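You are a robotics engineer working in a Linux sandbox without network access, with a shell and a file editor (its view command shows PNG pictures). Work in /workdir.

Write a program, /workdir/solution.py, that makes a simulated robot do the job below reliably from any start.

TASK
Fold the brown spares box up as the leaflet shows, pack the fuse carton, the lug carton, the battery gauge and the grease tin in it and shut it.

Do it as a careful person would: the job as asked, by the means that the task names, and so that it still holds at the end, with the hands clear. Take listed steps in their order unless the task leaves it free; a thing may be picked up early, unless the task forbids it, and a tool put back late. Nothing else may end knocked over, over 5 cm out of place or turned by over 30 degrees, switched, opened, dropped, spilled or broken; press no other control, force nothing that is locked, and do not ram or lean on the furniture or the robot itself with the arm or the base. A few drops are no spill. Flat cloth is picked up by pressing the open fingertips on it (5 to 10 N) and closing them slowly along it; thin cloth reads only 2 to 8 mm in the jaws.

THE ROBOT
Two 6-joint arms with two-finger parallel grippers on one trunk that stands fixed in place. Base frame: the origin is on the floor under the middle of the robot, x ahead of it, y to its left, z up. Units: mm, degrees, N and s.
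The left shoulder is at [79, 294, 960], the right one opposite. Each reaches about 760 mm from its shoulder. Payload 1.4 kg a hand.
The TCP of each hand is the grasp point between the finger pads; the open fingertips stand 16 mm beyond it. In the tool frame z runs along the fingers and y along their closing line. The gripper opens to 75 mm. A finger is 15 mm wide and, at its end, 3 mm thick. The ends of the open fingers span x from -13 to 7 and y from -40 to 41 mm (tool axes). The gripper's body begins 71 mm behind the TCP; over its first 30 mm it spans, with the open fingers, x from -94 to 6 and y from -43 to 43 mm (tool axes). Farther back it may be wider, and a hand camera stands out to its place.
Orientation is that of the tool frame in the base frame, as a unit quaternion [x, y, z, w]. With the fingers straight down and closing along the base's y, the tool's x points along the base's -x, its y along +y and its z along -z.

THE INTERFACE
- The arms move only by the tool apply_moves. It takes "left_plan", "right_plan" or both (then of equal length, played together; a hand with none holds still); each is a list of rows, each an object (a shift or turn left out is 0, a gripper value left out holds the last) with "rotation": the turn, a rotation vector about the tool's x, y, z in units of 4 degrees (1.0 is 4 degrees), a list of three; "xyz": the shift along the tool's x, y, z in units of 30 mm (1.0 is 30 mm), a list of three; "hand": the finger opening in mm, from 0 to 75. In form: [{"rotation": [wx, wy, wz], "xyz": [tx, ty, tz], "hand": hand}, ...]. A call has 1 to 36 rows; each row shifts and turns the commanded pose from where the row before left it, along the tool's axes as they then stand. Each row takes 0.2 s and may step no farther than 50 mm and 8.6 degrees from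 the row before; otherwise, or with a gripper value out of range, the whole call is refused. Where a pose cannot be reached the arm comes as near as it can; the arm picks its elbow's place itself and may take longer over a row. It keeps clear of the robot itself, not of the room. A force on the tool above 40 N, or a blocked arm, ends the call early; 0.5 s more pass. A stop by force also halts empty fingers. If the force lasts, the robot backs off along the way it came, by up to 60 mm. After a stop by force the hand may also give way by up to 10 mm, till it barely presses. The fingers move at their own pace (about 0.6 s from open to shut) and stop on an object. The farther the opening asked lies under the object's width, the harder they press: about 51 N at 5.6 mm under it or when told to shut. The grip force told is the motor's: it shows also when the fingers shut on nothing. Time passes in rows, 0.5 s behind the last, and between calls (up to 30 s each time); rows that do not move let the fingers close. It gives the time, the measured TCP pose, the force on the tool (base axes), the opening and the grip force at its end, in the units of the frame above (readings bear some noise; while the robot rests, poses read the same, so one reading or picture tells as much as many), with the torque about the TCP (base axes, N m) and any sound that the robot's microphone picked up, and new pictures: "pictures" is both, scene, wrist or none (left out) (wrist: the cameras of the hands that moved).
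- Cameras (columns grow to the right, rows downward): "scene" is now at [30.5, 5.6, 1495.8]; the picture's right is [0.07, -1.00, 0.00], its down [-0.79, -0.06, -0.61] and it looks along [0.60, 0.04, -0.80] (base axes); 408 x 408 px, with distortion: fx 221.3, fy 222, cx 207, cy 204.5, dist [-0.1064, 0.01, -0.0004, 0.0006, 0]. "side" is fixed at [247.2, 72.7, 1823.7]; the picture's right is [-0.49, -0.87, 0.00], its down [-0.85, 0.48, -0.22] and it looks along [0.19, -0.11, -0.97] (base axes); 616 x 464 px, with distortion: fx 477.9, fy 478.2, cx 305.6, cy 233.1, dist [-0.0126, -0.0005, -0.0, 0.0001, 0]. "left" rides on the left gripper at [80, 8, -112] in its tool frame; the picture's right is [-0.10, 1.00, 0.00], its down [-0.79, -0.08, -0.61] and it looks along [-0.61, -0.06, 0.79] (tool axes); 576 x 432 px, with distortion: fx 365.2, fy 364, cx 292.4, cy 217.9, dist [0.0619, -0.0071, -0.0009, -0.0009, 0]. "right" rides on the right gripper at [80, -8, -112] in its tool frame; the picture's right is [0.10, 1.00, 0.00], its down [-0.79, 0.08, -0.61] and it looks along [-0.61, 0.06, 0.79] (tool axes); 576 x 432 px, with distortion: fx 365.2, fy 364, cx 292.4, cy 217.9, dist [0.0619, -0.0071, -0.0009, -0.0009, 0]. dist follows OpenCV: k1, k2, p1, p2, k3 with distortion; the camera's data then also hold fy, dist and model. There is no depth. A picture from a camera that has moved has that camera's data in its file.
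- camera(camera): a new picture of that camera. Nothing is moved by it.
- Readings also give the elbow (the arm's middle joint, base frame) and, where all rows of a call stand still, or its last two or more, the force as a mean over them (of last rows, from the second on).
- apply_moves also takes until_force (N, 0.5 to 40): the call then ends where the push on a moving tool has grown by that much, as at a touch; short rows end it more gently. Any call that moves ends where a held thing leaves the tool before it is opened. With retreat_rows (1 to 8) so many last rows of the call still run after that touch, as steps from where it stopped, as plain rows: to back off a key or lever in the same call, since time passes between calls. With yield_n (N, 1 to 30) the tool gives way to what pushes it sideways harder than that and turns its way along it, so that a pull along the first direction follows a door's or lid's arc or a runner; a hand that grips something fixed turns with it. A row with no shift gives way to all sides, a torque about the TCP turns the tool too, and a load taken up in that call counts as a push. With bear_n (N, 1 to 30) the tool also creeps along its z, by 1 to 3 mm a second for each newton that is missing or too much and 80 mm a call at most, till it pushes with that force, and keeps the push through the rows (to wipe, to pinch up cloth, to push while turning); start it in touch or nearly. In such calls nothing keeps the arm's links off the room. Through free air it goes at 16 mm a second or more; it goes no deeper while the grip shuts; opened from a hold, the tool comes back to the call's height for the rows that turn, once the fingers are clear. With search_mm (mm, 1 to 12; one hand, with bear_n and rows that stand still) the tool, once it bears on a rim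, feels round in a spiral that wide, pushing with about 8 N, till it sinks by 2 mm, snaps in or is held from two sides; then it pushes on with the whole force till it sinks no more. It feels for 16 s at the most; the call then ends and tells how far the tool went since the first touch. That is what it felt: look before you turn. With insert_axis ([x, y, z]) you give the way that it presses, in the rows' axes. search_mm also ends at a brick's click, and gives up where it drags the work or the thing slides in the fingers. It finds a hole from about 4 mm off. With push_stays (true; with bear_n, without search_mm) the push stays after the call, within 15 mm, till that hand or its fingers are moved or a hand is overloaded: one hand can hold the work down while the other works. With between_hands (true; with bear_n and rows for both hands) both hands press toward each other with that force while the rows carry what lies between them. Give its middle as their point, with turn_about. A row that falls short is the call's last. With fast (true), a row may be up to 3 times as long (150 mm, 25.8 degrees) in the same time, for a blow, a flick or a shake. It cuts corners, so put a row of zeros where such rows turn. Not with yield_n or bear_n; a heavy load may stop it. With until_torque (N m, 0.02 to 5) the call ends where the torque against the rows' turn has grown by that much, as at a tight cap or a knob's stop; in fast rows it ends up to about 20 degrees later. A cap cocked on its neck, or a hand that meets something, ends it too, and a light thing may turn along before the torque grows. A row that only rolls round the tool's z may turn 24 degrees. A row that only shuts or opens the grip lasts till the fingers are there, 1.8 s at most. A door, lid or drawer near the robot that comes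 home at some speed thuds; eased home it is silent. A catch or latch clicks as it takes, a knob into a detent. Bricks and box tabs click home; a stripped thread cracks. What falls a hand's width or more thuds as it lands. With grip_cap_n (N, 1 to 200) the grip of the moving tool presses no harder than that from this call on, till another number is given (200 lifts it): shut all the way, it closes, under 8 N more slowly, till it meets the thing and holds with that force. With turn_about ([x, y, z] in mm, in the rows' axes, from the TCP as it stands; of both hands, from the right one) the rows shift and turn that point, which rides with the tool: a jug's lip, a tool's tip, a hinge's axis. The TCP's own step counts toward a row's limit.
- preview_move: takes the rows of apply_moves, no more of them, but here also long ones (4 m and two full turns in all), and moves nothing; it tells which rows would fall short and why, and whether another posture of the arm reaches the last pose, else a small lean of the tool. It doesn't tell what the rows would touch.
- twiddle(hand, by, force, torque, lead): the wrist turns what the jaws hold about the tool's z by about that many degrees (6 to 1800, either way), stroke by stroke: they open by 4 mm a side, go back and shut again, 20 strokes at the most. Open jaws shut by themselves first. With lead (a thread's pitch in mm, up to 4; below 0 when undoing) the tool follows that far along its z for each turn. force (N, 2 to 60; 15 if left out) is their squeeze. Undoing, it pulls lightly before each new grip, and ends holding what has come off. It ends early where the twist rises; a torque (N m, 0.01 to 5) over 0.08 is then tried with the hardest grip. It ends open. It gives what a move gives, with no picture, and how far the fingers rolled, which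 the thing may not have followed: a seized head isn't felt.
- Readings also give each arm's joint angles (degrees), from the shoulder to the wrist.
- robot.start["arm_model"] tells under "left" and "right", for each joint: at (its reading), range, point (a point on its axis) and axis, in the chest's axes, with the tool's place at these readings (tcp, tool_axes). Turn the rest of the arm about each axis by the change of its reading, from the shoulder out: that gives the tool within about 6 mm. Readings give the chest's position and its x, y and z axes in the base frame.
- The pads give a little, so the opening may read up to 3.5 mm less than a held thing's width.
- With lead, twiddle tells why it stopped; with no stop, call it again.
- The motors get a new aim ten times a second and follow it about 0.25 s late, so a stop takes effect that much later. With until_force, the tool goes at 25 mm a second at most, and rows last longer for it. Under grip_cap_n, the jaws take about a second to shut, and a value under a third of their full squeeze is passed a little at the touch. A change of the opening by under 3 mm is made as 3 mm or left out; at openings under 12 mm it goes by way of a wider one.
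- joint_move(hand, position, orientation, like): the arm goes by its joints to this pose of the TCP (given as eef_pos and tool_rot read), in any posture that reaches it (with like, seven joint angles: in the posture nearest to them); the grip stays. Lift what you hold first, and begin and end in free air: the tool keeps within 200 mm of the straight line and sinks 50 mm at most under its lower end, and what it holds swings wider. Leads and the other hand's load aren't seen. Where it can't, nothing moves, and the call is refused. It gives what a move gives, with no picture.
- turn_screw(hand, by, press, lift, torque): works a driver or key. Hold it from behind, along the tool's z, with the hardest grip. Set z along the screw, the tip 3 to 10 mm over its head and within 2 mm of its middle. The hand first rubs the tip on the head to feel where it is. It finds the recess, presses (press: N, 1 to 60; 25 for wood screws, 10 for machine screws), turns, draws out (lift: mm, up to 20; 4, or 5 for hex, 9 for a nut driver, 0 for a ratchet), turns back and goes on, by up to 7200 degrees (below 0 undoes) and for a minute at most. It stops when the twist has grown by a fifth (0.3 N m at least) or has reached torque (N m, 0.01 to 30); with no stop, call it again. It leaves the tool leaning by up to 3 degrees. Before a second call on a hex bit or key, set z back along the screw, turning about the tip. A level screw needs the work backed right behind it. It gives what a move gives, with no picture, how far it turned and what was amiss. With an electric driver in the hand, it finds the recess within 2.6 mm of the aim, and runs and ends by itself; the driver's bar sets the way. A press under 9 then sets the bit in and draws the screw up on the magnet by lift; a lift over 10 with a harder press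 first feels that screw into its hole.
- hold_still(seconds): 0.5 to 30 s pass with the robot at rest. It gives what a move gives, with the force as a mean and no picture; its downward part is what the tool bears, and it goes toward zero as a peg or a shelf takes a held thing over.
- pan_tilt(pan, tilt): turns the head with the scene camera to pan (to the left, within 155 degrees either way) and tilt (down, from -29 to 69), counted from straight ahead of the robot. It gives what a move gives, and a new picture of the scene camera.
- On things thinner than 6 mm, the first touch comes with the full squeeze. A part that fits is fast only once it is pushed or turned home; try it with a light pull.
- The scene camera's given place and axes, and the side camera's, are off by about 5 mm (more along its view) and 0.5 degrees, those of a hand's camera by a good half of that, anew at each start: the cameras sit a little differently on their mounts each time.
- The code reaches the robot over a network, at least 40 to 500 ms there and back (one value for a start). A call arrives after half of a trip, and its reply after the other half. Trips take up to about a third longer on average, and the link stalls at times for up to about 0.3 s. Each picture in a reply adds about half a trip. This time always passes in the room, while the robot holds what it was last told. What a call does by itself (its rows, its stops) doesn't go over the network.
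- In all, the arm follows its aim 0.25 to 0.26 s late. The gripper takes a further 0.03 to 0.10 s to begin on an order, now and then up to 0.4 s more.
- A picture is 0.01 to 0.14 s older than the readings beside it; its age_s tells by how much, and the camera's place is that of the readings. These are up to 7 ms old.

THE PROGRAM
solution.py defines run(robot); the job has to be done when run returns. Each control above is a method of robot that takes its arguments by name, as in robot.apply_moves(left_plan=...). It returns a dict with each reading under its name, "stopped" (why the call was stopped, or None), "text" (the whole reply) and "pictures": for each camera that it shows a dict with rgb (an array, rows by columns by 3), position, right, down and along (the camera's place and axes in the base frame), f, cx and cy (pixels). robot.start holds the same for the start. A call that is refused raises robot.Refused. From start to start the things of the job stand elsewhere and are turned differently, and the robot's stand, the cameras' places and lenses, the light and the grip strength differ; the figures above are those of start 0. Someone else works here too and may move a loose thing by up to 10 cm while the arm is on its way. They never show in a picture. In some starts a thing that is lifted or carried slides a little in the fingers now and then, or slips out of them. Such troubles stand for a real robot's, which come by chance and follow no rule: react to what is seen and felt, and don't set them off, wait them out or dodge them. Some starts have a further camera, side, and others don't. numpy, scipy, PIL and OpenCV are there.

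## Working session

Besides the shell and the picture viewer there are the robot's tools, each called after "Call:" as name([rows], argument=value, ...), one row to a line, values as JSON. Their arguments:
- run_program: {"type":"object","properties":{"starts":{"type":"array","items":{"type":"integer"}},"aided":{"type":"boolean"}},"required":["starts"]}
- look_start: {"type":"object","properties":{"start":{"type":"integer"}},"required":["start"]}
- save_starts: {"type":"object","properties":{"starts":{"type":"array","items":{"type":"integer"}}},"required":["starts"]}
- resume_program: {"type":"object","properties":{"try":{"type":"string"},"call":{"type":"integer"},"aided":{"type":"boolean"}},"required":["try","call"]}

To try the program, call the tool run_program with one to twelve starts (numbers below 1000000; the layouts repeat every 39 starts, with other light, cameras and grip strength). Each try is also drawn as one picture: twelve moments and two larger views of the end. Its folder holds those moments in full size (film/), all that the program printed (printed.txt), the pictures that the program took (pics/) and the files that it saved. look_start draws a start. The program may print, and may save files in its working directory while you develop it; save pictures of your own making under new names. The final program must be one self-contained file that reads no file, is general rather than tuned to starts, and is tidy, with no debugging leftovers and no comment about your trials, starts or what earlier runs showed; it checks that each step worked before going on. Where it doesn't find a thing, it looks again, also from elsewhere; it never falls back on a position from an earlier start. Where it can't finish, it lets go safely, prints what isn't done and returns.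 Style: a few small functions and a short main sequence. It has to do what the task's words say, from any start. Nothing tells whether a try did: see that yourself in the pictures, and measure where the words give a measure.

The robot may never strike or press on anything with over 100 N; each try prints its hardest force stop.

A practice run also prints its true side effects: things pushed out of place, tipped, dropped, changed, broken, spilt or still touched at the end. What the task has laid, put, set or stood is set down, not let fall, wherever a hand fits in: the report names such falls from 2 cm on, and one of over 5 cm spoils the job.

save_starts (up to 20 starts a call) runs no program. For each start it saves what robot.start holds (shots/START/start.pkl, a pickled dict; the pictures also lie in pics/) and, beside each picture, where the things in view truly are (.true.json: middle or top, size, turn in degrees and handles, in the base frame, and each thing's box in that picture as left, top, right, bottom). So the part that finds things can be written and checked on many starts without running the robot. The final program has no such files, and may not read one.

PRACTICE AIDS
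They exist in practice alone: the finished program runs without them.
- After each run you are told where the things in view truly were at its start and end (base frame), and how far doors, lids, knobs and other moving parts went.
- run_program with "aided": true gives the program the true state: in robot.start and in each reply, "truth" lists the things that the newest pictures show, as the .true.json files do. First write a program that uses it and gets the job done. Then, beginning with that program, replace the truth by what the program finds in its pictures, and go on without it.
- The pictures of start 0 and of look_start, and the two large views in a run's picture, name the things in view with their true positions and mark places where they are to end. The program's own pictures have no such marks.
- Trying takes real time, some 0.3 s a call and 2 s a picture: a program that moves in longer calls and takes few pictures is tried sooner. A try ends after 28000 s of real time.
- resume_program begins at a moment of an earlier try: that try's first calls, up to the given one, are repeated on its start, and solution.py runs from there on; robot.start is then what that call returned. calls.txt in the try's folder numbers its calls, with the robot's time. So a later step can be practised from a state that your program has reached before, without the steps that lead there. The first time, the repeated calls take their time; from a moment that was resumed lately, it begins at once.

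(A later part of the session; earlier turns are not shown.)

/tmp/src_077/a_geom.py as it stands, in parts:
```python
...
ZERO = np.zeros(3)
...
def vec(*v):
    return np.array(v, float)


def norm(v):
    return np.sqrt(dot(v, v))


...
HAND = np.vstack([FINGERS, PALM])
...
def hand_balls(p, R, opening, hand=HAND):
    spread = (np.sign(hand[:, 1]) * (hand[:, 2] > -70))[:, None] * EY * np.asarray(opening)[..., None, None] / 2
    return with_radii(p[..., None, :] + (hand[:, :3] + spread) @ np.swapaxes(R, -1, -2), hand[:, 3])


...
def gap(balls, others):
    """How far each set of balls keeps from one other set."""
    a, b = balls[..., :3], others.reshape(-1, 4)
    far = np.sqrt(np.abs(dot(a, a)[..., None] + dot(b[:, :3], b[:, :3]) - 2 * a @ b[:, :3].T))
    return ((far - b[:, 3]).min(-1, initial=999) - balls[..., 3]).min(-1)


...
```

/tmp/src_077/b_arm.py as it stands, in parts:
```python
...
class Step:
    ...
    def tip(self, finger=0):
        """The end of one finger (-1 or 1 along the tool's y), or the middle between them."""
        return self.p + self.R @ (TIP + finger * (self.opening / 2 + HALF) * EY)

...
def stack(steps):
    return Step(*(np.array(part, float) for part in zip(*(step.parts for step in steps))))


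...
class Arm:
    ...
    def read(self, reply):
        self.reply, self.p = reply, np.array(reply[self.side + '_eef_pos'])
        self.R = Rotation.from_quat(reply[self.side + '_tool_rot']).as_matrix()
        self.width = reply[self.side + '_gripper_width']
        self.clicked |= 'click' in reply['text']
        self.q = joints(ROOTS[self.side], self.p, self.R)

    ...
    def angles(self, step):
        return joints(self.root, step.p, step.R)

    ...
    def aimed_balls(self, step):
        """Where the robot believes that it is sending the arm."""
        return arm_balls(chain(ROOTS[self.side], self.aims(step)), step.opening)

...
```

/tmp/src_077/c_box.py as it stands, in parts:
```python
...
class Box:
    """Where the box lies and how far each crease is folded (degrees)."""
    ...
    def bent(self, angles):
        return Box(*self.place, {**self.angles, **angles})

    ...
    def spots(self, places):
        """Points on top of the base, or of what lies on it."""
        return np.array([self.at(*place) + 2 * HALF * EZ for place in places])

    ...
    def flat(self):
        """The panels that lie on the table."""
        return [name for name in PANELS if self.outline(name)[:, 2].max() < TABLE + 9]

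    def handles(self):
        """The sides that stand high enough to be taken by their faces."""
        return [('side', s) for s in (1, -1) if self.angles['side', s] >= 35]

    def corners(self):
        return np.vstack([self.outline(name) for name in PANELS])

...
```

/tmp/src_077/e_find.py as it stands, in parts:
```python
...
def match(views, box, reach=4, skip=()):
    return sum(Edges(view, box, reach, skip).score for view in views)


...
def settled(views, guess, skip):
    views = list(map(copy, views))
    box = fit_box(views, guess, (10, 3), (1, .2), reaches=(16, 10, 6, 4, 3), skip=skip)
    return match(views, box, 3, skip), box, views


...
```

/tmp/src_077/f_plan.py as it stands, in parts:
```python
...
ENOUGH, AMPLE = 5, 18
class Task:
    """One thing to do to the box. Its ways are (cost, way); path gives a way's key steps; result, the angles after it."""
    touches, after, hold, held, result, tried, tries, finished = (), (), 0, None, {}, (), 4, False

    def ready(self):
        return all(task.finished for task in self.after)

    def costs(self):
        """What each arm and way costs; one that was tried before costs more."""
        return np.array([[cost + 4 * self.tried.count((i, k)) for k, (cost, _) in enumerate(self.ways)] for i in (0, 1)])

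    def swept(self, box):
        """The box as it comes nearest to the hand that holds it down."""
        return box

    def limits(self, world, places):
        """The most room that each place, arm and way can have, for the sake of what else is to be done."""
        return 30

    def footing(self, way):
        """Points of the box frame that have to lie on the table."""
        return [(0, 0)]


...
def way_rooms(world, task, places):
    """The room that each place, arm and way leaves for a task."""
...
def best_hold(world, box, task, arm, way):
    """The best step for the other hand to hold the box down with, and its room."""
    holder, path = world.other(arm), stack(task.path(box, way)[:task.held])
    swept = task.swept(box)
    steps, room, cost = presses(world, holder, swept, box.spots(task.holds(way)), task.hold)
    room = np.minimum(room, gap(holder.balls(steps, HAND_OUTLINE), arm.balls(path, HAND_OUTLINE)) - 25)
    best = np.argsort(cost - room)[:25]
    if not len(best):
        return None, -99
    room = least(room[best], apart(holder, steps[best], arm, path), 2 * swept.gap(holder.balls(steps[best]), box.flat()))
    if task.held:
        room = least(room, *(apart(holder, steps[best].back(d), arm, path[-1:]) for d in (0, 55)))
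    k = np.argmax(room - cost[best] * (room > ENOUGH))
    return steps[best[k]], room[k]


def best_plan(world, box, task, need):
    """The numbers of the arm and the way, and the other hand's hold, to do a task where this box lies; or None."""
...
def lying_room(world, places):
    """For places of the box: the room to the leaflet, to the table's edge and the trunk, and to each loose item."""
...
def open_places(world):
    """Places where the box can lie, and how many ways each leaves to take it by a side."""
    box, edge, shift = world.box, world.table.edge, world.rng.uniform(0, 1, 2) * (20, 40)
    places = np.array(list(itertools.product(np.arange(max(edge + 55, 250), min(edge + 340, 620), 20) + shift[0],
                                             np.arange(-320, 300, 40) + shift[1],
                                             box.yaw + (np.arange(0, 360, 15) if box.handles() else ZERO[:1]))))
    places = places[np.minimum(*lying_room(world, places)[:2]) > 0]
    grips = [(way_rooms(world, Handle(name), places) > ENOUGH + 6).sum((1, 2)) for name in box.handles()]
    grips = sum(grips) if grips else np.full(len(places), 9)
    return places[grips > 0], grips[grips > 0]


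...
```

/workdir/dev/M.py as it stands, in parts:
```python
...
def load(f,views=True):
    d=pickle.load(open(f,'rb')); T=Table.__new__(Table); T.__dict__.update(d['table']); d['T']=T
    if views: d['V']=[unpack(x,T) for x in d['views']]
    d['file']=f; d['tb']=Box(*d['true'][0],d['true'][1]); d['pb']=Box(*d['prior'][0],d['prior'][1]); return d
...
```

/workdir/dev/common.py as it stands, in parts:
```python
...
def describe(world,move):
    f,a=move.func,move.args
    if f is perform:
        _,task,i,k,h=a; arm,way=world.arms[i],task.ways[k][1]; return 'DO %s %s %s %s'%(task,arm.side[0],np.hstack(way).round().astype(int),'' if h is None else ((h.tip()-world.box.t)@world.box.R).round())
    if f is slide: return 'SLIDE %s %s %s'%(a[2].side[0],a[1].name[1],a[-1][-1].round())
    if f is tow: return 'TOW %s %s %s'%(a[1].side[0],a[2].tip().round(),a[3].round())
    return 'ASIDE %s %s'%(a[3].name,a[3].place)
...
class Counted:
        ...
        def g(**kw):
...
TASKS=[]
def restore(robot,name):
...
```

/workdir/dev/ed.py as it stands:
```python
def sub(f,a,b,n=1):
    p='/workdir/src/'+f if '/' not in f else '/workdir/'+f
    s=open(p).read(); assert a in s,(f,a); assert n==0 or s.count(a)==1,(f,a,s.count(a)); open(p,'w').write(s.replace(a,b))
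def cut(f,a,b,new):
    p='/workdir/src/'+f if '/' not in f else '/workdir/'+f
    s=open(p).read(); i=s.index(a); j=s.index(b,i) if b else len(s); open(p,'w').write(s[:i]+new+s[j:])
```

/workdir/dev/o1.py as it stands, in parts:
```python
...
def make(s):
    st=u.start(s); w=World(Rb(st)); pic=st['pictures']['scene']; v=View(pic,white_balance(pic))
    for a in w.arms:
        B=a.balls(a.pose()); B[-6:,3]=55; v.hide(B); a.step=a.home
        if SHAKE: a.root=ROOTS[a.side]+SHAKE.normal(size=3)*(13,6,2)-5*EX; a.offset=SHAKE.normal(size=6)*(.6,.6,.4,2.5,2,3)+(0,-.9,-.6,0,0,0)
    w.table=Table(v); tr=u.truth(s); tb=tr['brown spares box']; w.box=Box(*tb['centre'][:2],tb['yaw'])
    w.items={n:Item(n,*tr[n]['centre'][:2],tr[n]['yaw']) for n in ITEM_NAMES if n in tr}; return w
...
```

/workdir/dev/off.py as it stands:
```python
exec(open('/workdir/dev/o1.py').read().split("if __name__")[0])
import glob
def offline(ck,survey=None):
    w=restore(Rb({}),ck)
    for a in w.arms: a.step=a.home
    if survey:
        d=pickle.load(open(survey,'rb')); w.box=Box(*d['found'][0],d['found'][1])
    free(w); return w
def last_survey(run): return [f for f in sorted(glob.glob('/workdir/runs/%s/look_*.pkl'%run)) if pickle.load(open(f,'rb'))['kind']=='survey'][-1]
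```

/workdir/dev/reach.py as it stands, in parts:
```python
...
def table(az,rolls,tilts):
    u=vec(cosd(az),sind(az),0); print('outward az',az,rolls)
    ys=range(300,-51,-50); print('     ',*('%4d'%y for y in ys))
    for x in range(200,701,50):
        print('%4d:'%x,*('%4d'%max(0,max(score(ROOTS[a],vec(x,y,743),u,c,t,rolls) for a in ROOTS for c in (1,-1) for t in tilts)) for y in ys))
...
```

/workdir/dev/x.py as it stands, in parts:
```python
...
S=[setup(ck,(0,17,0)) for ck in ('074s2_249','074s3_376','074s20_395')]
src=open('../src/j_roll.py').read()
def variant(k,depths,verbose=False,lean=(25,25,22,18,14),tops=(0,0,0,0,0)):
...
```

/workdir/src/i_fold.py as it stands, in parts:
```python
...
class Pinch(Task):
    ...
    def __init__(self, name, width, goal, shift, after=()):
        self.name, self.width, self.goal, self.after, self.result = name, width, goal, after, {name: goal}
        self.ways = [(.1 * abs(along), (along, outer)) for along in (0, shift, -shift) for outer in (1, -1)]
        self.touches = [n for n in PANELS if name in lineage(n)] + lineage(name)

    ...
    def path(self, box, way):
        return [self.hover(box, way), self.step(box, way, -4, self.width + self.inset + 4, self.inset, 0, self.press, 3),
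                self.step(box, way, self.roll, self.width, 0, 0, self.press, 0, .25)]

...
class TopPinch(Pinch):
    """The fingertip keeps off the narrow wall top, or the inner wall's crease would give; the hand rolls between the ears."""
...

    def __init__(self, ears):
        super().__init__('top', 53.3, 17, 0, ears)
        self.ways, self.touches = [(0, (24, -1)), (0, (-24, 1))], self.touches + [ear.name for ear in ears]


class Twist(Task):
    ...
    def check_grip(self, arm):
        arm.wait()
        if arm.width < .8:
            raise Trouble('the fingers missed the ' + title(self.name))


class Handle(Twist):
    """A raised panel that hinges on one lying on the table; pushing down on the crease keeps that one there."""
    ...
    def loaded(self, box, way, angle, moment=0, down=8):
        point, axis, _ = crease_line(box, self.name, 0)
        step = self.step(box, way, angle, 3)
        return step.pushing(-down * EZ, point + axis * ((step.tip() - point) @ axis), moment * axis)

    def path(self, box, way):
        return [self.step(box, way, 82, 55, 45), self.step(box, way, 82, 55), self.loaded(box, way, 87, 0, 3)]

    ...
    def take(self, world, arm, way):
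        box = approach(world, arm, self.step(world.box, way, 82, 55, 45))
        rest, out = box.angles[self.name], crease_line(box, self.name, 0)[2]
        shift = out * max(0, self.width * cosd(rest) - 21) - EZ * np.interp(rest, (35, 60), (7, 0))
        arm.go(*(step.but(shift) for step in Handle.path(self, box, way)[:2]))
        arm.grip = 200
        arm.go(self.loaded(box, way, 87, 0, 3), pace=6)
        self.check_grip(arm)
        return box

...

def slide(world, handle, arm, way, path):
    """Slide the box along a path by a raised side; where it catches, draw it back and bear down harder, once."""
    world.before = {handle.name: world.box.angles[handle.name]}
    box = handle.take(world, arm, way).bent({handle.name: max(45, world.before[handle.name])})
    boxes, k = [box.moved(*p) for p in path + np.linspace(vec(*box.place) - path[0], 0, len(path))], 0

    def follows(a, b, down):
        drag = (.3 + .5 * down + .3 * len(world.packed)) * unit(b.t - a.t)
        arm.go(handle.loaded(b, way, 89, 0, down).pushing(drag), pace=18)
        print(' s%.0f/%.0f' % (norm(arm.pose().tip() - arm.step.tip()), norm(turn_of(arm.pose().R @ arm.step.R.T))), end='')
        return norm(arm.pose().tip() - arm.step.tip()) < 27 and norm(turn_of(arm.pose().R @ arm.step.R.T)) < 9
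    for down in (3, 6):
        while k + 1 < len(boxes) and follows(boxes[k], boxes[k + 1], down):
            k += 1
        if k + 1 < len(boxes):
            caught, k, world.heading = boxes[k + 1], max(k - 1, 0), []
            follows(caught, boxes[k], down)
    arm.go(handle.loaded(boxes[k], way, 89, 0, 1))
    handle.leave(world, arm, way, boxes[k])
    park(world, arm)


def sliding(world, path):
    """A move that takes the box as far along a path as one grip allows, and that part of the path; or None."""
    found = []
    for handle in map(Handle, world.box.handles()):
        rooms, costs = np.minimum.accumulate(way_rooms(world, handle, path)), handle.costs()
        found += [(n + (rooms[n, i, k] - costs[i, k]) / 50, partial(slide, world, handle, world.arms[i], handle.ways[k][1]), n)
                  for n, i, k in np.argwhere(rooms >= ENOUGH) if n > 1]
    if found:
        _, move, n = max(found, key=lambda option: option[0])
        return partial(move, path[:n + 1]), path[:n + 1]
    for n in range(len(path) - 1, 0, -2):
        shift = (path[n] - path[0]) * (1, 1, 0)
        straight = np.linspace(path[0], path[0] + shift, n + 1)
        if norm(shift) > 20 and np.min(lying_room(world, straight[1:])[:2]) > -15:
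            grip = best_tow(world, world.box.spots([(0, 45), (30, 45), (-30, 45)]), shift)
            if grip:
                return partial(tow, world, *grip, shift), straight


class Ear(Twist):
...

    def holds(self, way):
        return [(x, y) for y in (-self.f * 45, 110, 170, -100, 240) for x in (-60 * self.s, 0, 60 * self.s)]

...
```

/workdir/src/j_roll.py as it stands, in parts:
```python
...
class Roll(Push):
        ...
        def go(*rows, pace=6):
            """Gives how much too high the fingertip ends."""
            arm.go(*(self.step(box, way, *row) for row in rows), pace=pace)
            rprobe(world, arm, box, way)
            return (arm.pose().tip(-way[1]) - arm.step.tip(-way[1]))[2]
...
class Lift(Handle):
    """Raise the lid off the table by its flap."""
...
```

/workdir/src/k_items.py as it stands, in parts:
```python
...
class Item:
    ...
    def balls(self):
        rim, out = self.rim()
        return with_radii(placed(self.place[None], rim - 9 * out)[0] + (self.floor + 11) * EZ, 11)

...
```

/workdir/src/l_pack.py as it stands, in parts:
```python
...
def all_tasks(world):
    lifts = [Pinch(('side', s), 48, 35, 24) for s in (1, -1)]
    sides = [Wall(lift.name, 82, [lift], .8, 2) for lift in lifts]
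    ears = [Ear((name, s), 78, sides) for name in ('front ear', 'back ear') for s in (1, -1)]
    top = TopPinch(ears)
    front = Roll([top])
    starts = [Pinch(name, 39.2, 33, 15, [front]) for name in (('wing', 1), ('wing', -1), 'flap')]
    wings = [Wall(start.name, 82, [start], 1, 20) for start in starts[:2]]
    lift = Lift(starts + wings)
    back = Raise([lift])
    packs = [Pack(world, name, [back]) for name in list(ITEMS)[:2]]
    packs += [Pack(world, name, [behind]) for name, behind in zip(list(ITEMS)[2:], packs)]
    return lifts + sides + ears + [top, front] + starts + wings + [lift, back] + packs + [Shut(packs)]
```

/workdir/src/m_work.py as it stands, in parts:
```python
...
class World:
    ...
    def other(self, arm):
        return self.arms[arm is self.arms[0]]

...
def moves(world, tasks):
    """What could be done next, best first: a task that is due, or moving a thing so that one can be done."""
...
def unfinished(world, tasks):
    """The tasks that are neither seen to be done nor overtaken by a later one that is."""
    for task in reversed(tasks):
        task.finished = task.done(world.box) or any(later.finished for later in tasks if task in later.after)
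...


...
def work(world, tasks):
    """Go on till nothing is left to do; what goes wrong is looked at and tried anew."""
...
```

View /tmp/m.png

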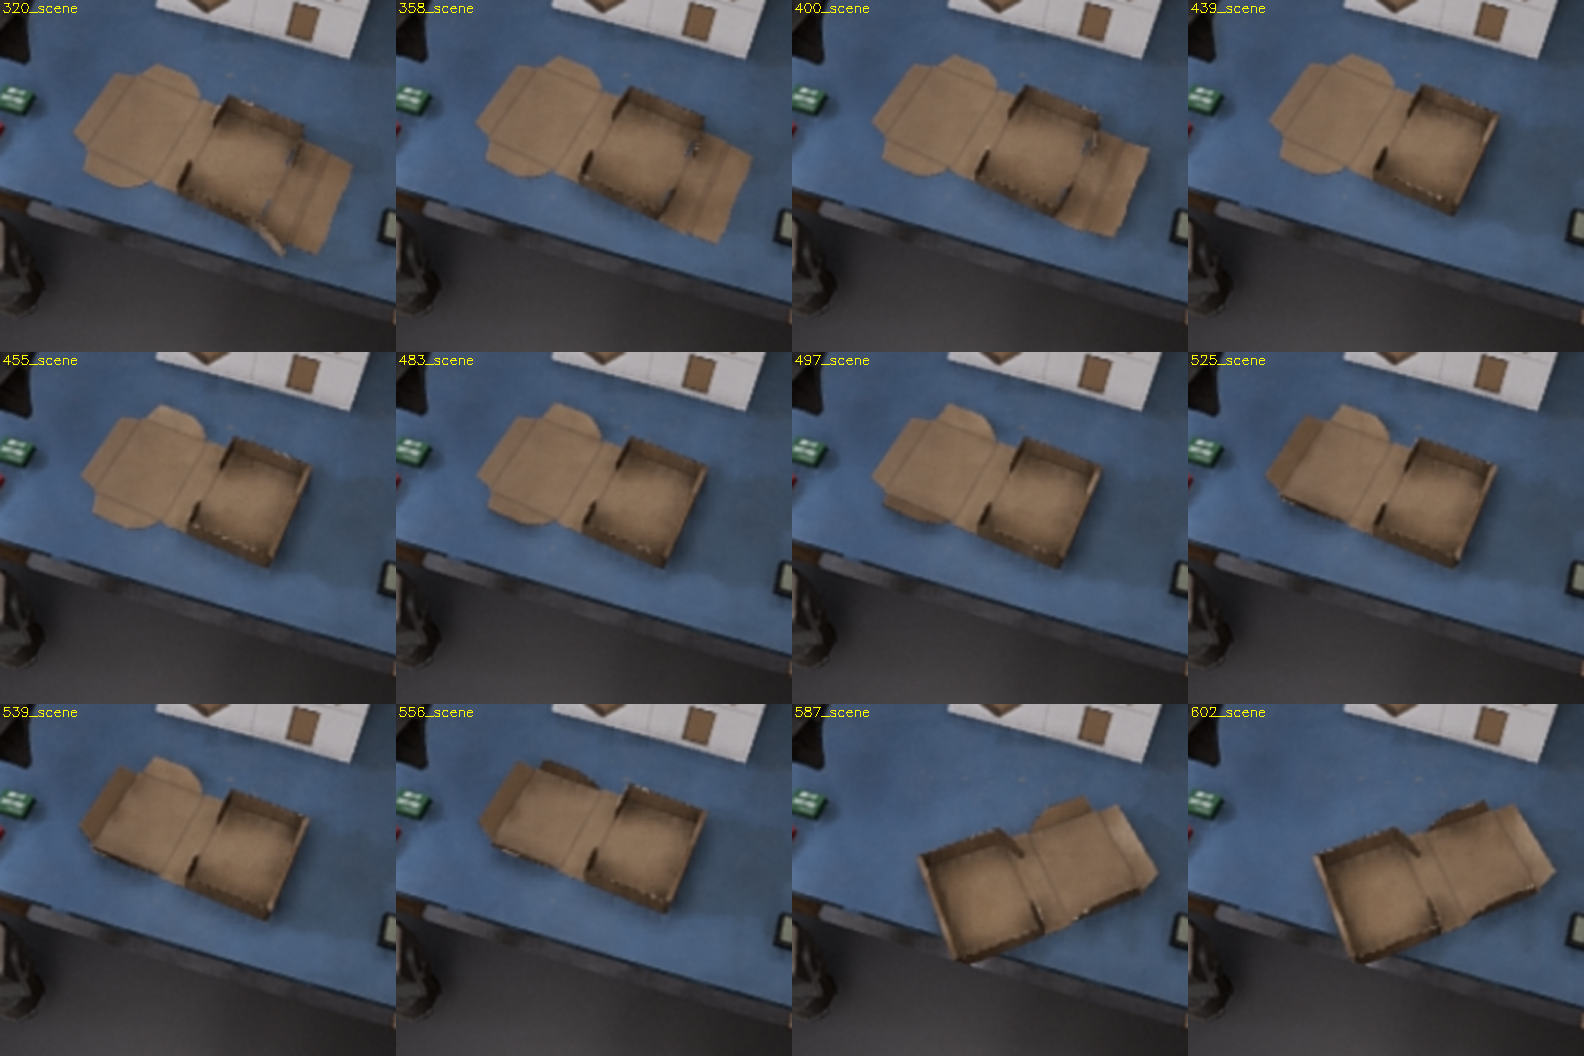

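```bash
cd /workdir/dev && cat M.py; cat S.py | head -30
```

```text
exec(open('/workdir/dev/L.py').read())
def unpack(x,table=None):
    pic=dict(x['pic']); pic['rgb']=cv2.imdecode(pic['rgb'],1); v=View(pic,x['gains']); v.R,v.t=x['R'],x['t']; v.raw=pic['rgb']; v.gains=x['gains']; v.side=x['side']
    m=np.unpackbits(x['hidden'])[:v.brown.size].reshape(v.brown.shape)>0; v.brown[m]=np.nan
    if not x['side']: v.rgb[m]=np.nan
    if table: v.table_edge=table.edge
    return v
def load(f,views=True):
    d=pickle.load(open(f,'rb')); T=Table.__new__(Table); T.__dict__.update(d['table']); d['T']=T
    if views: d['V']=[unpack(x,T) for x in d['views']]
    d['file']=f; d['tb']=Box(*d['true'][0],d['true'][1]); d['pb']=Box(*d['prior'][0],d['prior'][1]); return d
def surveys(pat): return [f for f in files(pat) if pickle.load(open(f,'rb'))['kind']=='survey']
def pict(v,box=None,k=1,crop=None):
    img=np.clip(v.raw*v.gains*1.3,0,255).astype(np.uint8); img[np.isnan(v.brown)]//=2; img=cv2.resize(img,None,fx=k,fy=k,interpolation=cv2.INTER_CUBIC)
    for b,c in zip(box or (),((0,255,0),(255,0,0))): draw(img,v,b,c,k)
    if crop:
        uv=v.pixels(box[0].corners())*k; c=((uv.min(0)+uv.max(0))/2).astype(int); u0=np.clip(c[0]-crop[0]//2,0,max(0,img.shape[1]-crop[0])); v0=np.clip(c[1]-crop[1]//2,0,max(0,img.shape[0]-crop[1])); img=img[v0:v0+crop[1],u0:u0+crop[0]]
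    return img
SH={'inner':'iw','top':'wt','front':'fw',('front ear',1):'rfe',('front ear',-1):'lfe',('back ear',1):'rbe',('back ear',-1):'lbe',('side',1):'rs',('side',-1):'ls','back':'bw','lid':'lid','flap':'flap',('wing',1):'rw',('wing',-1):'lw','base':'base'}
import glob as _g,sys,pickle
for _f in sorted(_g.glob('/workdir/src/[a-y]_*.py')): exec(compile(open(_f).read(),_f,'exec'))
np.set_printoptions(suppress=True,linewidth=200,precision=1)
```

```bash
cd /workdir/dev && cat > x3.py <<'EOF'
exec(open('/workdir/dev/M.py').read())
for f in sorted(glob.glob('/workdir/runs/087_start47/look_*.pkl'))[-26:]:
    d=load(f)
    if d['kind']!='survey': continue
    box=Box(*d['found'][0],d['found'][1]); V=d['V'][:3]
    _,box,V=settled(V,box,())
    n=('back ear',-1)
    print(f[-8:-4],d['doing'][:28].ljust(28),round(d['true'][1][n]),[round(match(V,box.bent({n:a}))-match(V,box.bent({n:86}))) for a in range(56,102,5)])
EOF
OMP_NUM_THREADS=1 python3 x3.py
```

```text
0458 DO lifting the left wing l [ 86 [-29, -28, -21, -16, -6, -4, 0, 1, -5, -9]
0472 DO lifting the flap l [0 1]  86 [-26, -26, -17, -13, -3, -1, 0, 0, -4, -6]
0486 DO lifting the left wing l [ 86 [-32, -31, -21, -14, -7, -1, 0, -1, -6, -7]
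0500 DO lifting the flap l [-15   86 [-31, -30, -22, -16, -6, -3, 0, 0, -7, -10]
0516 DO folding the right wing l  86 [-26, -25, -22, -13, -7, -1, 0, -3, -8, -10]
0546 SLIDE l -1 [ 301.  149. -142 66 [5, 13, 16, 14, 5, 3, 0, 0, -2, -5]
0561 DO folding the left wing l [ 66 [6, 10, 13, 11, 3, 3, 0, -2, -2, -5]
0581 DO raising the lid r [  0 28 68 [9, 11, 12, 12, 7, 2, 0, -2, -5, -8]
0597 DO raising the back wall r [ 84 [-15, -22, -20, -13, -6, -1, 0, -6, -10, -15]
0613 DO raising the back wall r [ 84 [-11, -16, -13, -6, -4, 1, 0, -2, -7, -10]
0628 DO raising the back wall r [ 84 [-12, -18, -15, -9, -3, -1, 0, -4, -6, -11]
```

```bash
cd /workdir && dev/q 087 54 1500 | grep -A2 '^336 '; dev/q 087 54 300 | grep -A3 '^544 \|^761 '; dev/q 087 41 300 | grep -A2 '^121 \|^276 '; dev/q 087 53 300 | sed -n 1,8p
```

```text
336 t870 F left front ear l [-123 -116 -105 1] [ 60 -100 3.] L1,1 L0,-1 !!344 left hand out of reach, : row 1 (row 1: the arm would meet the other arm; short by 8.0 mm and 1.0 degrees) again: a move was cut short: out of reach !!346 left hand out of reach, : row 1 (row 1: the arm would meet the other arm; short by 17.0 mm and 1.0 degrees) !!347 left hand out of reach, : row 1 (row 1: the arm would meet the other arm; short by 26.0 mm and 1.0 degrees) [394,63,-4]
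357 t916 F left front ear l [-123 -116 -105 1] [ 60 -100 3.] L1,-1 L1,-3 [] {lfe=88}
379 t995 SLIDE l 1 [397 -40 -4.] L2,1 s7/1 s6/1 s6/1 s6/1 s6/1 [392,-43,-4 lfe=85]
544 t1354 ASIDE battery gauge [ 512 -352 0.] look_at [-4 -7 -1.] 740.0 0.82 again: the battery gauge is not in the fingers []
557 t1394 ASIDE battery gauge [ 512 -352 0.] look_at [-4 -5 0.] 740.0 0.71 v-0 []
573 t1432 SLIDE l 1 [454 17 145.] L3,0 s13/2 s13/2 s14/2 s13/2 s13/2 s10/2 s13/3 s12/3 s11/2 s10/2 s9/2 s8/2 s7/2 s6/2 s11/2 s14/2 s14/3 s15/3 s13/3 [455,21,145]
604 t1491 P left wing r [ 0 -1] L-1,2 w41>35 d3>1 [lw=18] {lw=22}
--
761 t1884 packing the lug carton l [180 0] look_at [-3 1 -0.] 740.0 1.00 ~ L-2,0 again: the lug carton is not in the fingers []
781 t1927 packing the lug carton l [ 0 -15] look_at [-3 -0 3.] 740.0 1.00 L-1,0 v-1 v-3 v2 packed [2 3 0.] 1.00 []
804 t1973 packing the grease tin r [180 -30] look_at [-6 -1 0.] 732.0 0.93 L0,0 v1 v-1 v1 packed [0 4 0.] 0.67 []
826 t2020 shutting the lid r [ 0 -1 15] [ 46 -36 22.] L-2,-1 L1,2 L1,0
121 t271 ASIDE lug carton [352 544 0.] look_at [-4 1 0.] 740.0 1.00 ~ again: the lug carton is not in the fingers []
136 t315 ASIDE lug carton [352 544 0.] look_at [-4 1 -2.] 740.0 1.00 v3 []
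152 t352 SLIDE l 1 [ 398 91 -155.] L0,1 s7/1 s5/1 s5/1 [402,96,-155]
--
276 t685 ASIDE battery gauge [ 384 -512 0.] look_at [ 1 -1 2.] 740.0 0.89 ~ again: the battery gauge is not in the fingers [rbe=85]
291 t729 ASIDE battery gauge [ 384 -512 0.] look_at [ 1 -1 1.] 740.0 0.92 v-2 []
307 t770 ASIDE fuse carton [416 448 0.] look_at [ 0 3 -4.] 740.0 1.00 v-1 []
 cal l 0.47 cal r 0.74 frame [-6.8 -8 -0.5] edge 190.0 [404,86,143]
68 t195 ASIDE fuse carton [288 608 60.] look_at [-3 1 0.] 740.0 1.00 v2 [] again: the arms cannot reach for P right side []
87 t243 TOW l [369 42 743.] [-21 -24 0.] L-1,0 [390,67,143]
97 t271 P right side r [-24 1] L1,-3 w46>43 d-2>-2 [387,72,143 rs=17]
111 t307 P right side r [-24 1] L1,-2 w44>32 d-3>-5 [rs=38]
125 t345 F right side r [118 0 15 -1] L0,-1 [387,77,144 rfe=-20 rbe=-20 rs=89]
140 t390 SLIDE l 1 [342 29 188.] L-2,1 s7/1 s5/2 s7/1 s6/2 s7/2 s7/1 s8/1 [348,41,-171 rbe=-17] {rs=84}
159 t440 P left side l [0 1] L-1,-2 w45>41 d-1>-2 [346,38,-170 rs=84] {ls=14}
```

```bash
cd /workdir/dev && cat > x4.py <<'EOF'
exec(open('/workdir/dev/off.py').read())
w=offline('087s54_336'); pend=unfinished(w,TASKS)
for t in pend:
    if t.ready():
        plan=best_plan(w,w.box,t,ENOUGH)
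        if plan:
            i,k,h=plan; arm=w.arms[i]; o=w.other(arm); P=stack(t.path(w.box,t.ways[k][1]))
            print(t,t.ways[k],h.tip(),h.R[:,2],best_hold(w,w.box,t,arm,t.ways[k][1])[1])
            print(gap(arm.balls(P),o.balls(h)),gap(arm.aimed_balls(P),o.aimed_balls(h)))
            A,B=arm.aimed_balls(P[0]),o.aimed_balls(h); D=norm(A[:,None,:3]-B[:,:3])-A[:,None,3]-B[:,3]; a,b=np.unravel_index(D.argmin(),D.shape); print(a,b,len(HAND),A[a],B[b])
w=offline('087s47_516'); box=w.box
hd=Handle(('side',-1))
for c,way in hd.ways:
    P=stack(hd.path(box,way)); g=box.gap(hand_balls(*P.parts[:3]),[('side',-1),'base']).min()
    if g<4: print(np.hstack(way).round(),g.round(1),end='; ')
EOF
OMP_NUM_THREADS=1 python3 x4.py; sed -n 340,348p ../runs/087_start54/calls.txt
```

```text
folding the left front ear (2.5, (array([-122.5, -116.1]), np.float64(-105.0), np.float64(1.0))) [445.7 -26.4 743. ] [-0.4  0.4 -0.9] 16.521672919432802
[58.3 66.1 49.6 51.7 91.  64.8] [ 55.1  56.5  39.3  61.7 106.1  65.2]
64 69 62 [ 329.4  -67.8 1000.2   32. ] [ 395.2 -174.1  993.8   38. ]
[-118.    0.   30.    1.] -4.4; [-118.    0.  -30.   -1.] -0.7; [-118.    0.   45.    1.] -7.4; [-118.    0.  -45.    1.] -0.1; [-118.    0.  -45.   -1.] -9.4; [-118.   30.   30.    1.] -4.0; [-118.   30.  -30.   -1.] 0.0; [-118.   30.   45.    1.] -11.1; [-118.   30.  -45.    1.] -0.1; [-118.   30.  -45.   -1.] -9.5; [-118.  -30.   15.    1.] 3.6; [-118.  -30.   30.    1.] -3.7; [-118.  -30.  -30.   -1.] -1.4; [-118.  -30.   45.    1.] -6.9; [-118.  -30.   45.   -1.] 2.5; [-118.  -30.  -45.   -1.] -8.1; 340 883.8 s apply_moves
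341 886.1 s apply_moves
342 891.5 s apply_moves
343 891.6 s camera
344 892.7 s apply_moves
345 894.0 s apply_moves
346 894.9 s apply_moves
347 895.8 s apply_moves
348 897.1 s apply_moves
```

```bash
cd /workdir && cat > /tmp/e4.py <<'EOF'
import sys; sys.path.insert(0,'/workdir/dev')
from ed import *
cut('c_box.py','    def handles(self):','    def corners(self):','')
sub('f_plan.py','box.yaw + (np.arange(0, 360, 15) if box.handles() else ZERO[:1])','box.yaw + (np.arange(0, 360, 15) if handles(box) else ZERO[:1])')
sub('f_plan.py','(way_rooms(world, Handle(name), places) > ENOUGH + 6).sum((1, 2)) for name in box.handles()]','(way_rooms(world, handle, places) > ENOUGH + 6).sum((1, 2)) for handle in handles(box)]')
sub('i_fold.py','for handle in map(Handle, world.box.handles()):','for handle in handles(world.box):')
sub('i_fold.py','''def slide(world, handle''','''def handles(box):
    """The sides that stand high enough to be taken by their faces; the hand keeps off ears that are folded in."""
    found = [Handle(('side', s)) for s in (1, -1) if box.angles['side', s] >= 35]
    for handle in found:
        handle.touches = [name for name in handle.touches if name == handle.name or box.angles[name] < 45]
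    return found


def slide(world, handle''')
sub('i_fold.py','''    world.before = {handle.name: world.box.angles[handle.name]}
    box = handle.take''','''    world.before = {name: world.box.angles[name] for name in (handle.name, ('back ear', handle.name[1]))}
    box = handle.take''')
sub('i_fold.py','''        arm.grip = 200
        arm.go(self.loaded(box, way, 87, 0, 3), pace=6)
        self.check_grip(arm)''','''        arm.grip = 30
        arm.go(self.loaded(box, way, 87, 0, 3), pace=4)
        arm.grip = 200
        self.check_grip(arm)''')
sub('f_plan.py','''    """One thing to do to the box. Its ways are (cost, way); path gives a way's key steps; result, the angles after it."""
    touches, after, hold, held, result, tried, tries, finished = (), (), 0, None, {}, (), 4, False

    def ready(self):
        return all(task.finished for task in self.after)
''','''    """One thing to do to the box. Its ways are (cost, way); path gives a way's key steps; result, the angles after it.

    It builds on the tasks in after, and merely lets those in behind go first."""
    touches, after, behind, hold, held, result, tried, tries, finished = (), (), (), 0, None, {}, (), 4, False

    def ready(self):
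        return all(task.finished for task in (*self.after, *self.behind))
''')
sub('f_plan.py','box.spots(task.holds(way))','box.spots(task.holds(box, way))')
sub('i_fold.py','''    def holds(self, way):
        return [(x, y) for y in (-self.f * 45, 110, 170, -100, 240) for x in (-60 * self.s, 0, 60 * self.s)]''','''    def holds(self, box, way):
        return [(x, y) for y in (-self.f * 45, 110, 170, -100, 240) for x in (-60 * self.s, 0, 60 * self.s)
                if y > -70 or 'front' in box.flat()]''')
sub('j_roll.py','def holds(self, way):','def holds(self, box, way):',0)
sub('l_pack.py','''    top = TopPinch(ears)
''','''    top = TopPinch(ears[:2], ears[2:])
''')
sub('l_pack.py','lift = Lift(starts + wings)','lift = Lift(starts + wings + ears[2:])')
sub('i_fold.py','''    def __init__(self, ears):
        super().__init__('top', 53.3, 17, 0, ears)
''','''    def __init__(self, ears, behind):
        super().__init__('top', 53.3, 17, 0, ears)
        self.behind = behind
''')
EOF
python3 /tmp/e4.py; grep -n "handles()" -r src dev/common.py dev/o1.py dev/mock.py
cat > dev/t33.py <<'EOF'
CK={47:('087s47_516',4)}
def trial(robot):
    name,n=CK[int(os.getcwd().split('start')[1])]
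    w=restore(robot,os.environ.get('CKN','087s47_546')); count=[0]; w.before={('back ear',-1):89}
    def limited(world,move,f=note):
        f(world,move); count[0]+=1; assert count[0]<=n+1
    globals()['note']=limited; w.auto=False
    work(w,TASKS)
EOF
python3 dev/build.py dev/t33.py; cd dev; cat > x4.py <<'EOF'
exec(open('/workdir/dev/off.py').read())
w=offline('087s47_546'); w.box=w.box.bent({('back ear',-1):66}); pend=unfinished(w,TASKS); print([str(t) for t in pend if t.ready()])
for t in pend:
    if t.ready(): print(t,way_rooms(w,t,vec(*w.box.place)[None]).max(),best_plan(w,w.box,t,ENOUGH))
pend=[t for t in pend if 'wing' not in str(t)]
print(describe(w,next(filter(None,moves(w,pend)))))
EOF
OMP_NUM_THREADS=1 python3 x4.py
```

```text
['folding the left back ear', 'folding the left wing']
folding the left back ear 26.3217076868302 (np.int64(0), np.int64(6), <__main__.Step object at 0x7feb53fb30d0>)
folding the left wing 19.606431878993476 (np.int64(0), np.int64(3), None)
DO folding the left back ear l [-123  105   65    1] [ 60. 240.   3.]
```

```bash
cd /workdir/dev && cat o1.py; (OMP_NUM_THREADS=1 nohup python3 o1.py 8 10 11 12 13 14 15 16 17 18 19 20 21 22 23 > /tmp/o1a.txt 2>&1 &) ; (OMP_NUM_THREADS=1 nohup python3 o1.py 24 25 26 27 28 29 30 31 32 33 34 35 36 37 38 > /tmp/o1b.txt 2>&1 &)
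```

```text
# offline dry run of the planner on the saved layouts
exec(open('S.py').read()); import u,time
exec(open('common.py').read())
class Rb:
    def __init__(s,st): s.start={**st,'text':''}
SHAKE=None
def make(s):
    st=u.start(s); w=World(Rb(st)); pic=st['pictures']['scene']; v=View(pic,white_balance(pic))
    for a in w.arms:
        B=a.balls(a.pose()); B[-6:,3]=55; v.hide(B); a.step=a.home
        if SHAKE: a.root=ROOTS[a.side]+SHAKE.normal(size=3)*(13,6,2)-5*EX; a.offset=SHAKE.normal(size=6)*(.6,.6,.4,2.5,2,3)+(0,-.9,-.6,0,0,0)
    w.table=Table(v); tr=u.truth(s); tb=tr['brown spares box']; w.box=Box(*tb['centre'][:2],tb['yaw'])
    w.items={n:Item(n,*tr[n]['centre'][:2],tr[n]['yaw']) for n in ITEM_NAMES if n in tr}; return w
def effect(t,way,rng=np.random.default_rng(0)):
    if isinstance(t,Pinch): return {t.name:t.goal+5}
    if isinstance(t,Wall):
        return {t.name:rng.uniform(88,94),**({(e,t.name[1]):-30 for e in('front ear','back ear')} if t.name[0]=='side' else {})}
    if isinstance(t,Ear): return {t.name:rng.uniform(81,92)}
    if isinstance(t,Roll): return dict(front=90,top=81,inner=98)
    if isinstance(t,Lift): return dict(back=19,flap=46)
    if isinstance(t,Shut): return dict(back=88,lid=92,flap=87)
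    if isinstance(t,Raise): return dict(back=40,lid=7)
    t.world.packed.add(t.name); del t.world.items[t.name]; return {}
def free(w):
    g=GRID.reshape(-1,3); ok=(w.box.gap(with_radii(g,48)[:,None])>0)&(abs(g[:,1])<480)&(g[:,0]>np.where(abs(g[:,1])>350,max(400,w.table.edge+58),w.table.edge+58))&w.table.before_leaflet(g+60*EX)
    w.free=ok.reshape(GRID.shape[:2])
def dry(s):
    globals()['SHAKE']=np.random.default_rng(s); w=make(s%39); log=[]; t0=time.time(); rng=np.random.default_rng(s); nd=0; tasks=all_tasks(w)
    try:
        for it in range(N):
            P=unfinished(w,tasks)
            if not P: break
            free(w); m=next(filter(None,moves(w,P)),None)
            if not m: raise Trouble(str(P[0]))
            f,a=m.func,m.args
            if f is perform:
                t=a[1]; way=t.ways[a[3]][1]; log.append({Raise:'U',Pack:'K'}.get(type(t),type(t).__name__[0]) if not(isinstance(t,Ear) and way[2]*t.s*t.f<0) else 'e'); w.box=w.box.bent(effect(t,way))
            elif f is set_aside: w.items[a[3].name]=a[3]; log.append('(%s %d,%d)'%(a[3].name[:3],a[3].x,a[3].y))
            elif f is tow and a[2].tip()[2]>TABLE+10:
                it=min(w.items.values(),key=lambda i:norm(i.place[:2]-a[2].tip()[:2])); w.items[it.name]=Item(it.name,*(it.place+a[3])); log.append('(TOW %s %d,%d)'%(it.name[:3],it.x,it.y))
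            else:
                nd+=1; p=a[-1][-1] if f is slide else vec(*w.box.place)+a[3]; log.append(('T' if f is tow else '.')+('[%d,%d,%d]'%tuple(p) if V else ''))
                w.box=w.box.moved(*(p+rng.normal(size=3)*(4,4,1.5)))
        else: log.append('LOOP')
    except Trouble as e: log.append(' FAIL '+str(e)[:30])
    globals()['W']=w
    print(s,'e%d'%w.table.edge,'%.0fs'%(time.time()-t0),'nd%d'%nd,''.join(log),flush=True)
N=50; V=len(sys.argv)<5
if __name__=='__main__':
    for s in map(int,sys.argv[1:]): dry(s)
```

Call:
resume_program(try="087_start47", call=546, aided=true)

```text
start 47: the program ran to its end; ended at 1630 s after 94 calls; force stops 1, the hardest at 40 N; side effects: none; picture: runs/088_start47/film.png
truly, at the start (base frame, mm): brown spares box middle [422.0, 78.0, 741.0], turned -37.0 degrees; fuse carton middle [303.0, 544.0, 749.0], turned 173.0 degrees; brown spares box inside top [423.0, 79.0, 743.0], turned -37.0 degrees; lug carton middle [391.0, 525.0, 750.0], turned 90.0 degrees; battery gauge middle [343.0, -198.0, 750.0], turned -2.0 degrees; grease tin middle [547.0, -223.0, 749.0], turned -158.0 degrees; brown spares box inner wall middle [329.0, -47.0, 741.0], turned to 0.0 degrees (shut 90.0, open 0.0); brown spares box wall top middle [345.0, -25.0, 741.0], turned to -0.0 degrees (shut 90.0, open 0.0); brown spares box front wall middle [362.0, -3.0, 741.0], turned to -0.0 degrees (shut 90.0, open 0.0); brown spares box left front ear middle [264.0, 67.0, 741.0], turned to -0.0 degrees (shut 90.0, open 0.0); brown spares box left back ear middle [385.0, 230.0, 741.0], turned to 0.0 degrees (shut 90.0, open 0.0); brown spares box right front ear middle [458.0, -76.0, 741.0], turned to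 -0.0 degrees (shut 90.0, open 0.0); brown spares box left side middle [325.0, 150.0, 741.0], turned to 0.0 degrees (shut 90.0, open 0.0); brown spares box left lid wing middle [452.0, 304.0, 741.0], turned to 0.0 degrees (shut 90.0, open 0.0); brown spares box right side middle [519.0, 6.0, 741.0], turned to 0.0 degrees (shut 90.0, open 0.0); brown spares box back wall middle [482.0, 159.0, 741.0], turned to -0.0 degrees (shut 90.0, open 0.0)
truly, at the end (base frame, mm): brown spares box middle [303.0, 131.0, 741.0], turned 175.0 degrees; fuse carton middle [303.0, 544.0, 749.0], turned 173.0 degrees; brown spares box inside top [303.0, 129.0, 743.0], turned 175.0 degrees; lug carton middle [391.0, 525.0, 750.0], turned 90.0 degrees; battery gauge middle [343.0, -198.0, 750.0], turned -2.0 degrees; grease tin middle [547.0, -223.0, 749.0], turned -158.0 degrees; brown spares box wall top middle [310.0, 204.0, 790.0], turned to 87.8 degrees (shut 90.0, open 0.0); brown spares box front wall middle [310.0, 207.0, 766.0], turned to 89.4 degrees (shut 90.0, open 0.0); brown spares box inner wall middle [310.0, 200.0, 766.0], turned to 91.4 degrees (shut 90.0, open 0.0); brown spares box left front ear middle [377.0, 198.0, 766.0], turned to 89.6 degrees (shut 90.0, open 0.0); brown spares box lid flap middle [285.0, -77.0, 897.0], turned to 46.2 degrees (shut 90.0, open 0.0); brown spares box left side middle [400.0, 122.0, 766.0], turned to 89.1 degrees (shut 90.0, open 0.0); brown spares box right side middle [207.0, 139.0, 766.0], turned to 90.6 degrees (shut 90.0, open 0.0); brown spares box left lid wing middle [383.0, -27.0, 839.0], turned to 86.9 degrees (shut 90.0, open 0.0); brown spares box lid middle [289.0, -31.0, 825.0], turned to 7.8 degrees (shut 90.0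, open 0.0); brown spares box left back ear middle [366.0, 52.0, 766.0], turned to 90.0 degrees (shut 90.0, open 0.0)
truly, parts that move: brown spares box inner wall turns from 90 (shut) to 0 (open) degrees: 0 at the start, -0.7 to 119.1 on the way, 91.4 at the end; brown spares box wall top turns from 90 (shut) to 0 (open) degrees: -0 at the start, -0.2 to 98.3 on the way, 87.8 at the end; brown spares box front wall turns from 90 (shut) to 0 (open) degrees: -0 at the start, -0.5 to 90.6 on the way, 89.4 at the end; brown spares box left front ear turns from 90 (shut) to 0 (open) degrees: -0 at the start, -46.4 to 155 on the way, 89.6 at the end; brown spares box left back ear turns from 90 (shut) to 0 (open) degrees: 0 at the start, -46.3 to 155.7 on the way, 90 at the end; brown spares box right front ear turns from 90 (shut) to 0 (open) degrees: -0 at the start, -51.8 to 154.3 on the way, 89.6 at the end; brown spares box left side turns from 90 (shut) to 0 (open) degrees: 0 at the start, 0 to 151.2 on the way, 89.1 at the end; brown spares box left lid wing turns from 90 (shut) to 0 (open) degrees: 0 at the start, 0 to 145.7 on the way, 86.9 at the end
```

```bash
cd /workdir && dev/q 088 47 320 | tail -30; cut -c1-200 /tmp/o1a.txt /tmp/o1b.txt | tail -32
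```

```text
 [302,144,-141 iw=91 wt=88 fw=89 rfe=90 lfe=90 rbe=88 lbe=66 rs=91 ls=90 flap=41 rw=92 lw=60] {iw=99 wt=81}
549 t1354 F left back ear l [-123 105 65 1] [ 60 240 3.] L-1,-1 L-2,2 [lbe=85] {iw=99 wt=81}
570 t1420 F left wing l [-111 211 15 -1] L-1,-1 [297,141,-141] {iw=99 wt=81 lw=90}
585 t1479 raising the lid r [ 0 287 -30 1] [-45 -0 3.] L-2,0 L-1,0 [lbe=87 bw=21 flap=46 lw=87] {iw=99 wt=81}
605 t1529 SLIDE l -1 [ 304 140 -185.] L-2,-2 s10/1 s9/1 s9/1 s10/1 s10/1 s10/2 s12/3 [301,133,175] {iw=99 wt=81 lbe=82}
624 t1585 raising the back wall r [ 0 -1 15] [-40 -10 3.] L-1,0 L0,0 [lbe=90 lid=8] {iw=99 wt=81 lbe=82 bw=37}
 if not advance(world, tasks):
AssertionError
8 e238 89s nd5 (bat 416,-448)TPPWWE.ee.E.TRPPW.PWLUKKKKS
10 e282 58s nd7 TPW.PW.(fus 416,416).eEe.ETRPW.PW.PLUKK(lug 416,416)KKS
11 e230 129s nd5 PPW.WE.E(gre 480,384).eETR.PPPWW.LUKKKKS
12 e234 69s nd6 (gre 512,-448)TPPW(fus 416,448).WE.ee.ETRPPPW.W.LUKKKKS
13 e210 167s nd7 PPW(lug 512,448)(gre 416,-448)..WEE.ee.TRPPPW.WL.UKKKK.S
14 e190 3s nd0 (fus 544,448) FAIL lifting the right side
15 e326 72s nd7 (bat 416,-448)TPW..PWEE.eeTRPPW.P.WLUKK(lug 416,416).KKS
16 e290 153s nd9 (fus 480,448)(bat 448,-448)TPW.PWeE..e.ET.RPPW.PW.LUKK.KKS
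24 e314 97s nd8 (bat 416,-416)TPW.PWe.eE.E.TRPP.W.PW.LUKK(lug 416,448)KKS
25 e326 40s nd5 (bat 448,-448)TPW.PWE.eeETRPPW.P.WLUKKKKS
26 e322 76s nd7 (gre 512,-448)TPW(bat 608,-416)..PWE.EeeTRPPW.P.WLU(fus 416,352)K(lug 416,416)(bat 448,-288)K.KKS
27 e322 75s nd6 (fus 416,448)TPW.PWE.eE.ETRPPW.PW.LUKK(lug 416,448)KKS
28 e198 116s nd6 PW.PWE(gre 416,-448).Ee.eTRPPPW.WL..UKKK(bat 416,-416)KS
29 e274 108s nd8 (gre 416,-448)TPW.PW.eeE.ETRPPW.PW..L.UKKK(TOW bat 593,-176)(bat 416,-416)KS
30 e226 93s nd6 PW.PWee.E(bat 416,-448).ET.RPPPW.W.LUKKKKS
31 e278 129s nd7 (bat 416,-448)(gre 416,-352)TPW.PWE.ee.ET.RPPW..PWLUKKKKS
```

```bash
cd /workdir/dev && cat > x5.py <<'EOF'
exec(open('/workdir/dev/o1.py').read().split("if __name__")[0])
for s in (14,):
    w=make(s); tasks=all_tasks(w); w.items.pop('fuse carton'); print(w.box.place,w.table.edge,w.table.foot)
    xs,ys=np.arange(300,520,15),np.arange(-150,260,20)
    P=np.array([(x,y,w.box.yaw) for x in xs for y in ys]); L=lying_room(w,P)
    R=np.max([way_rooms(w,t,P).max((1,2)) for t in tasks[:2]],0)
    print('   ',' '.join('%4d'%y for y in ys))
    for i,x in enumerate(xs): print(x,' '.join('%3d%s'%(max(R[k],-9),'L' if L[0][k]<0 else 'T' if L[1][k]<0 else ' ') for k in range(i*len(ys),(i+1)*len(ys))))
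EOF
OMP_NUM_THREADS=1 python3 x5.py
```

```text
(404.0, 86.0, 143.0) 190.0 [598.6 143.8 740. ]
    -150 -130 -110  -90  -70  -50  -30  -10   10   30   50   70   90  110  130  150  170  190  210  230  250
300  30   30   30   30   29   29   28T  28T  27T  26T  25T  24T  23T  22T  12T  14T  16T  18T  19T  21T  23T
315  30   30   29   29   29   28   28   27T  26T  25T  24T  24T  23T  21T  11T  13T  15T  17T  18T  20T  22T
330  29   29   28L  28L  28L  27   27   26   25   25T  24T  23T  22T   9T  11T  12T  14T  16T  17T  19T  20T
345  28L  28L  27L  21L  26L  25L  26L  25   25   24T  23T  22T   9T   8T  10T  12T  13T  15T  16T  18T  19T
360  27L  27L  26L  23L  23L  23L  23L  23L  24L  23L  22T   9T   6T   9T  13T  16T  18T  19T  20T  21T  22T
375  26L  26L  26L  25L  25L  24L  24L  24L  23L  22L  10L  10L   5T   7T   9T  13T  16   18   20   23   23 
390  26L  26L  26L  26L  25L  25L  25L  25L  24L  23L  22L   0L   1L   5L   7L  11   13   16   19   20   23 
405  26L  26L  26L  26L  26L  25L  25L  24L  23L  22L   9L  -9L  -9L   1L   5L   7L  11L  11   14   17   20 
420  22L  24L  25L  25L  25L  24L  24L  23L  22L   4L  -9L  -9L  -9L  -9L   0L   2L   7L  11L  11L  12L  14 
435  21L  21L  16L  23L  24L  23L  19L  13L  -9L  -9L  -9L  -9L  -9L  -9L  -9L   0L   1L   6L  10L  11L  12L
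450  14L   7L   1L   8L  13L   9L   2L  -9L  -9L  -9L  -9L  -9L  -9L  -9L  -9L  -9L  -9L   0L   4L   6L   4L
465   7L  -9L  -9L  -6L  -9L  -9L  -9L  -9L  -9L  -9L  -9L  -9L  -9L  -9L  -9L  -9L  -9L  -9L  -1L   3L   0L
480  -9L  -9L  -9L  -9L  -9L  -9L  -9L  -9L  -9L  -9L  -9L  -9L  -9L  -9L  -9L  -9L  -9L  -9L  -9L  -9L  -2L
495  -9L  -9L  -9L  -9L  -9L  -9L  -9L  -9L  -9L  -9L  -9L  -9L  -9L  -9L  -9L  -9L  -9L  -9L  -9L  -9L  -9L
510  -9L  -9L  -9L  -9L  -9L  -9L  -9L  -9L  -9L  -9L  -9L  -9L  -9L  -9L  -9L  -9L  -9L  -9L  -9L  -9L  -9L
```

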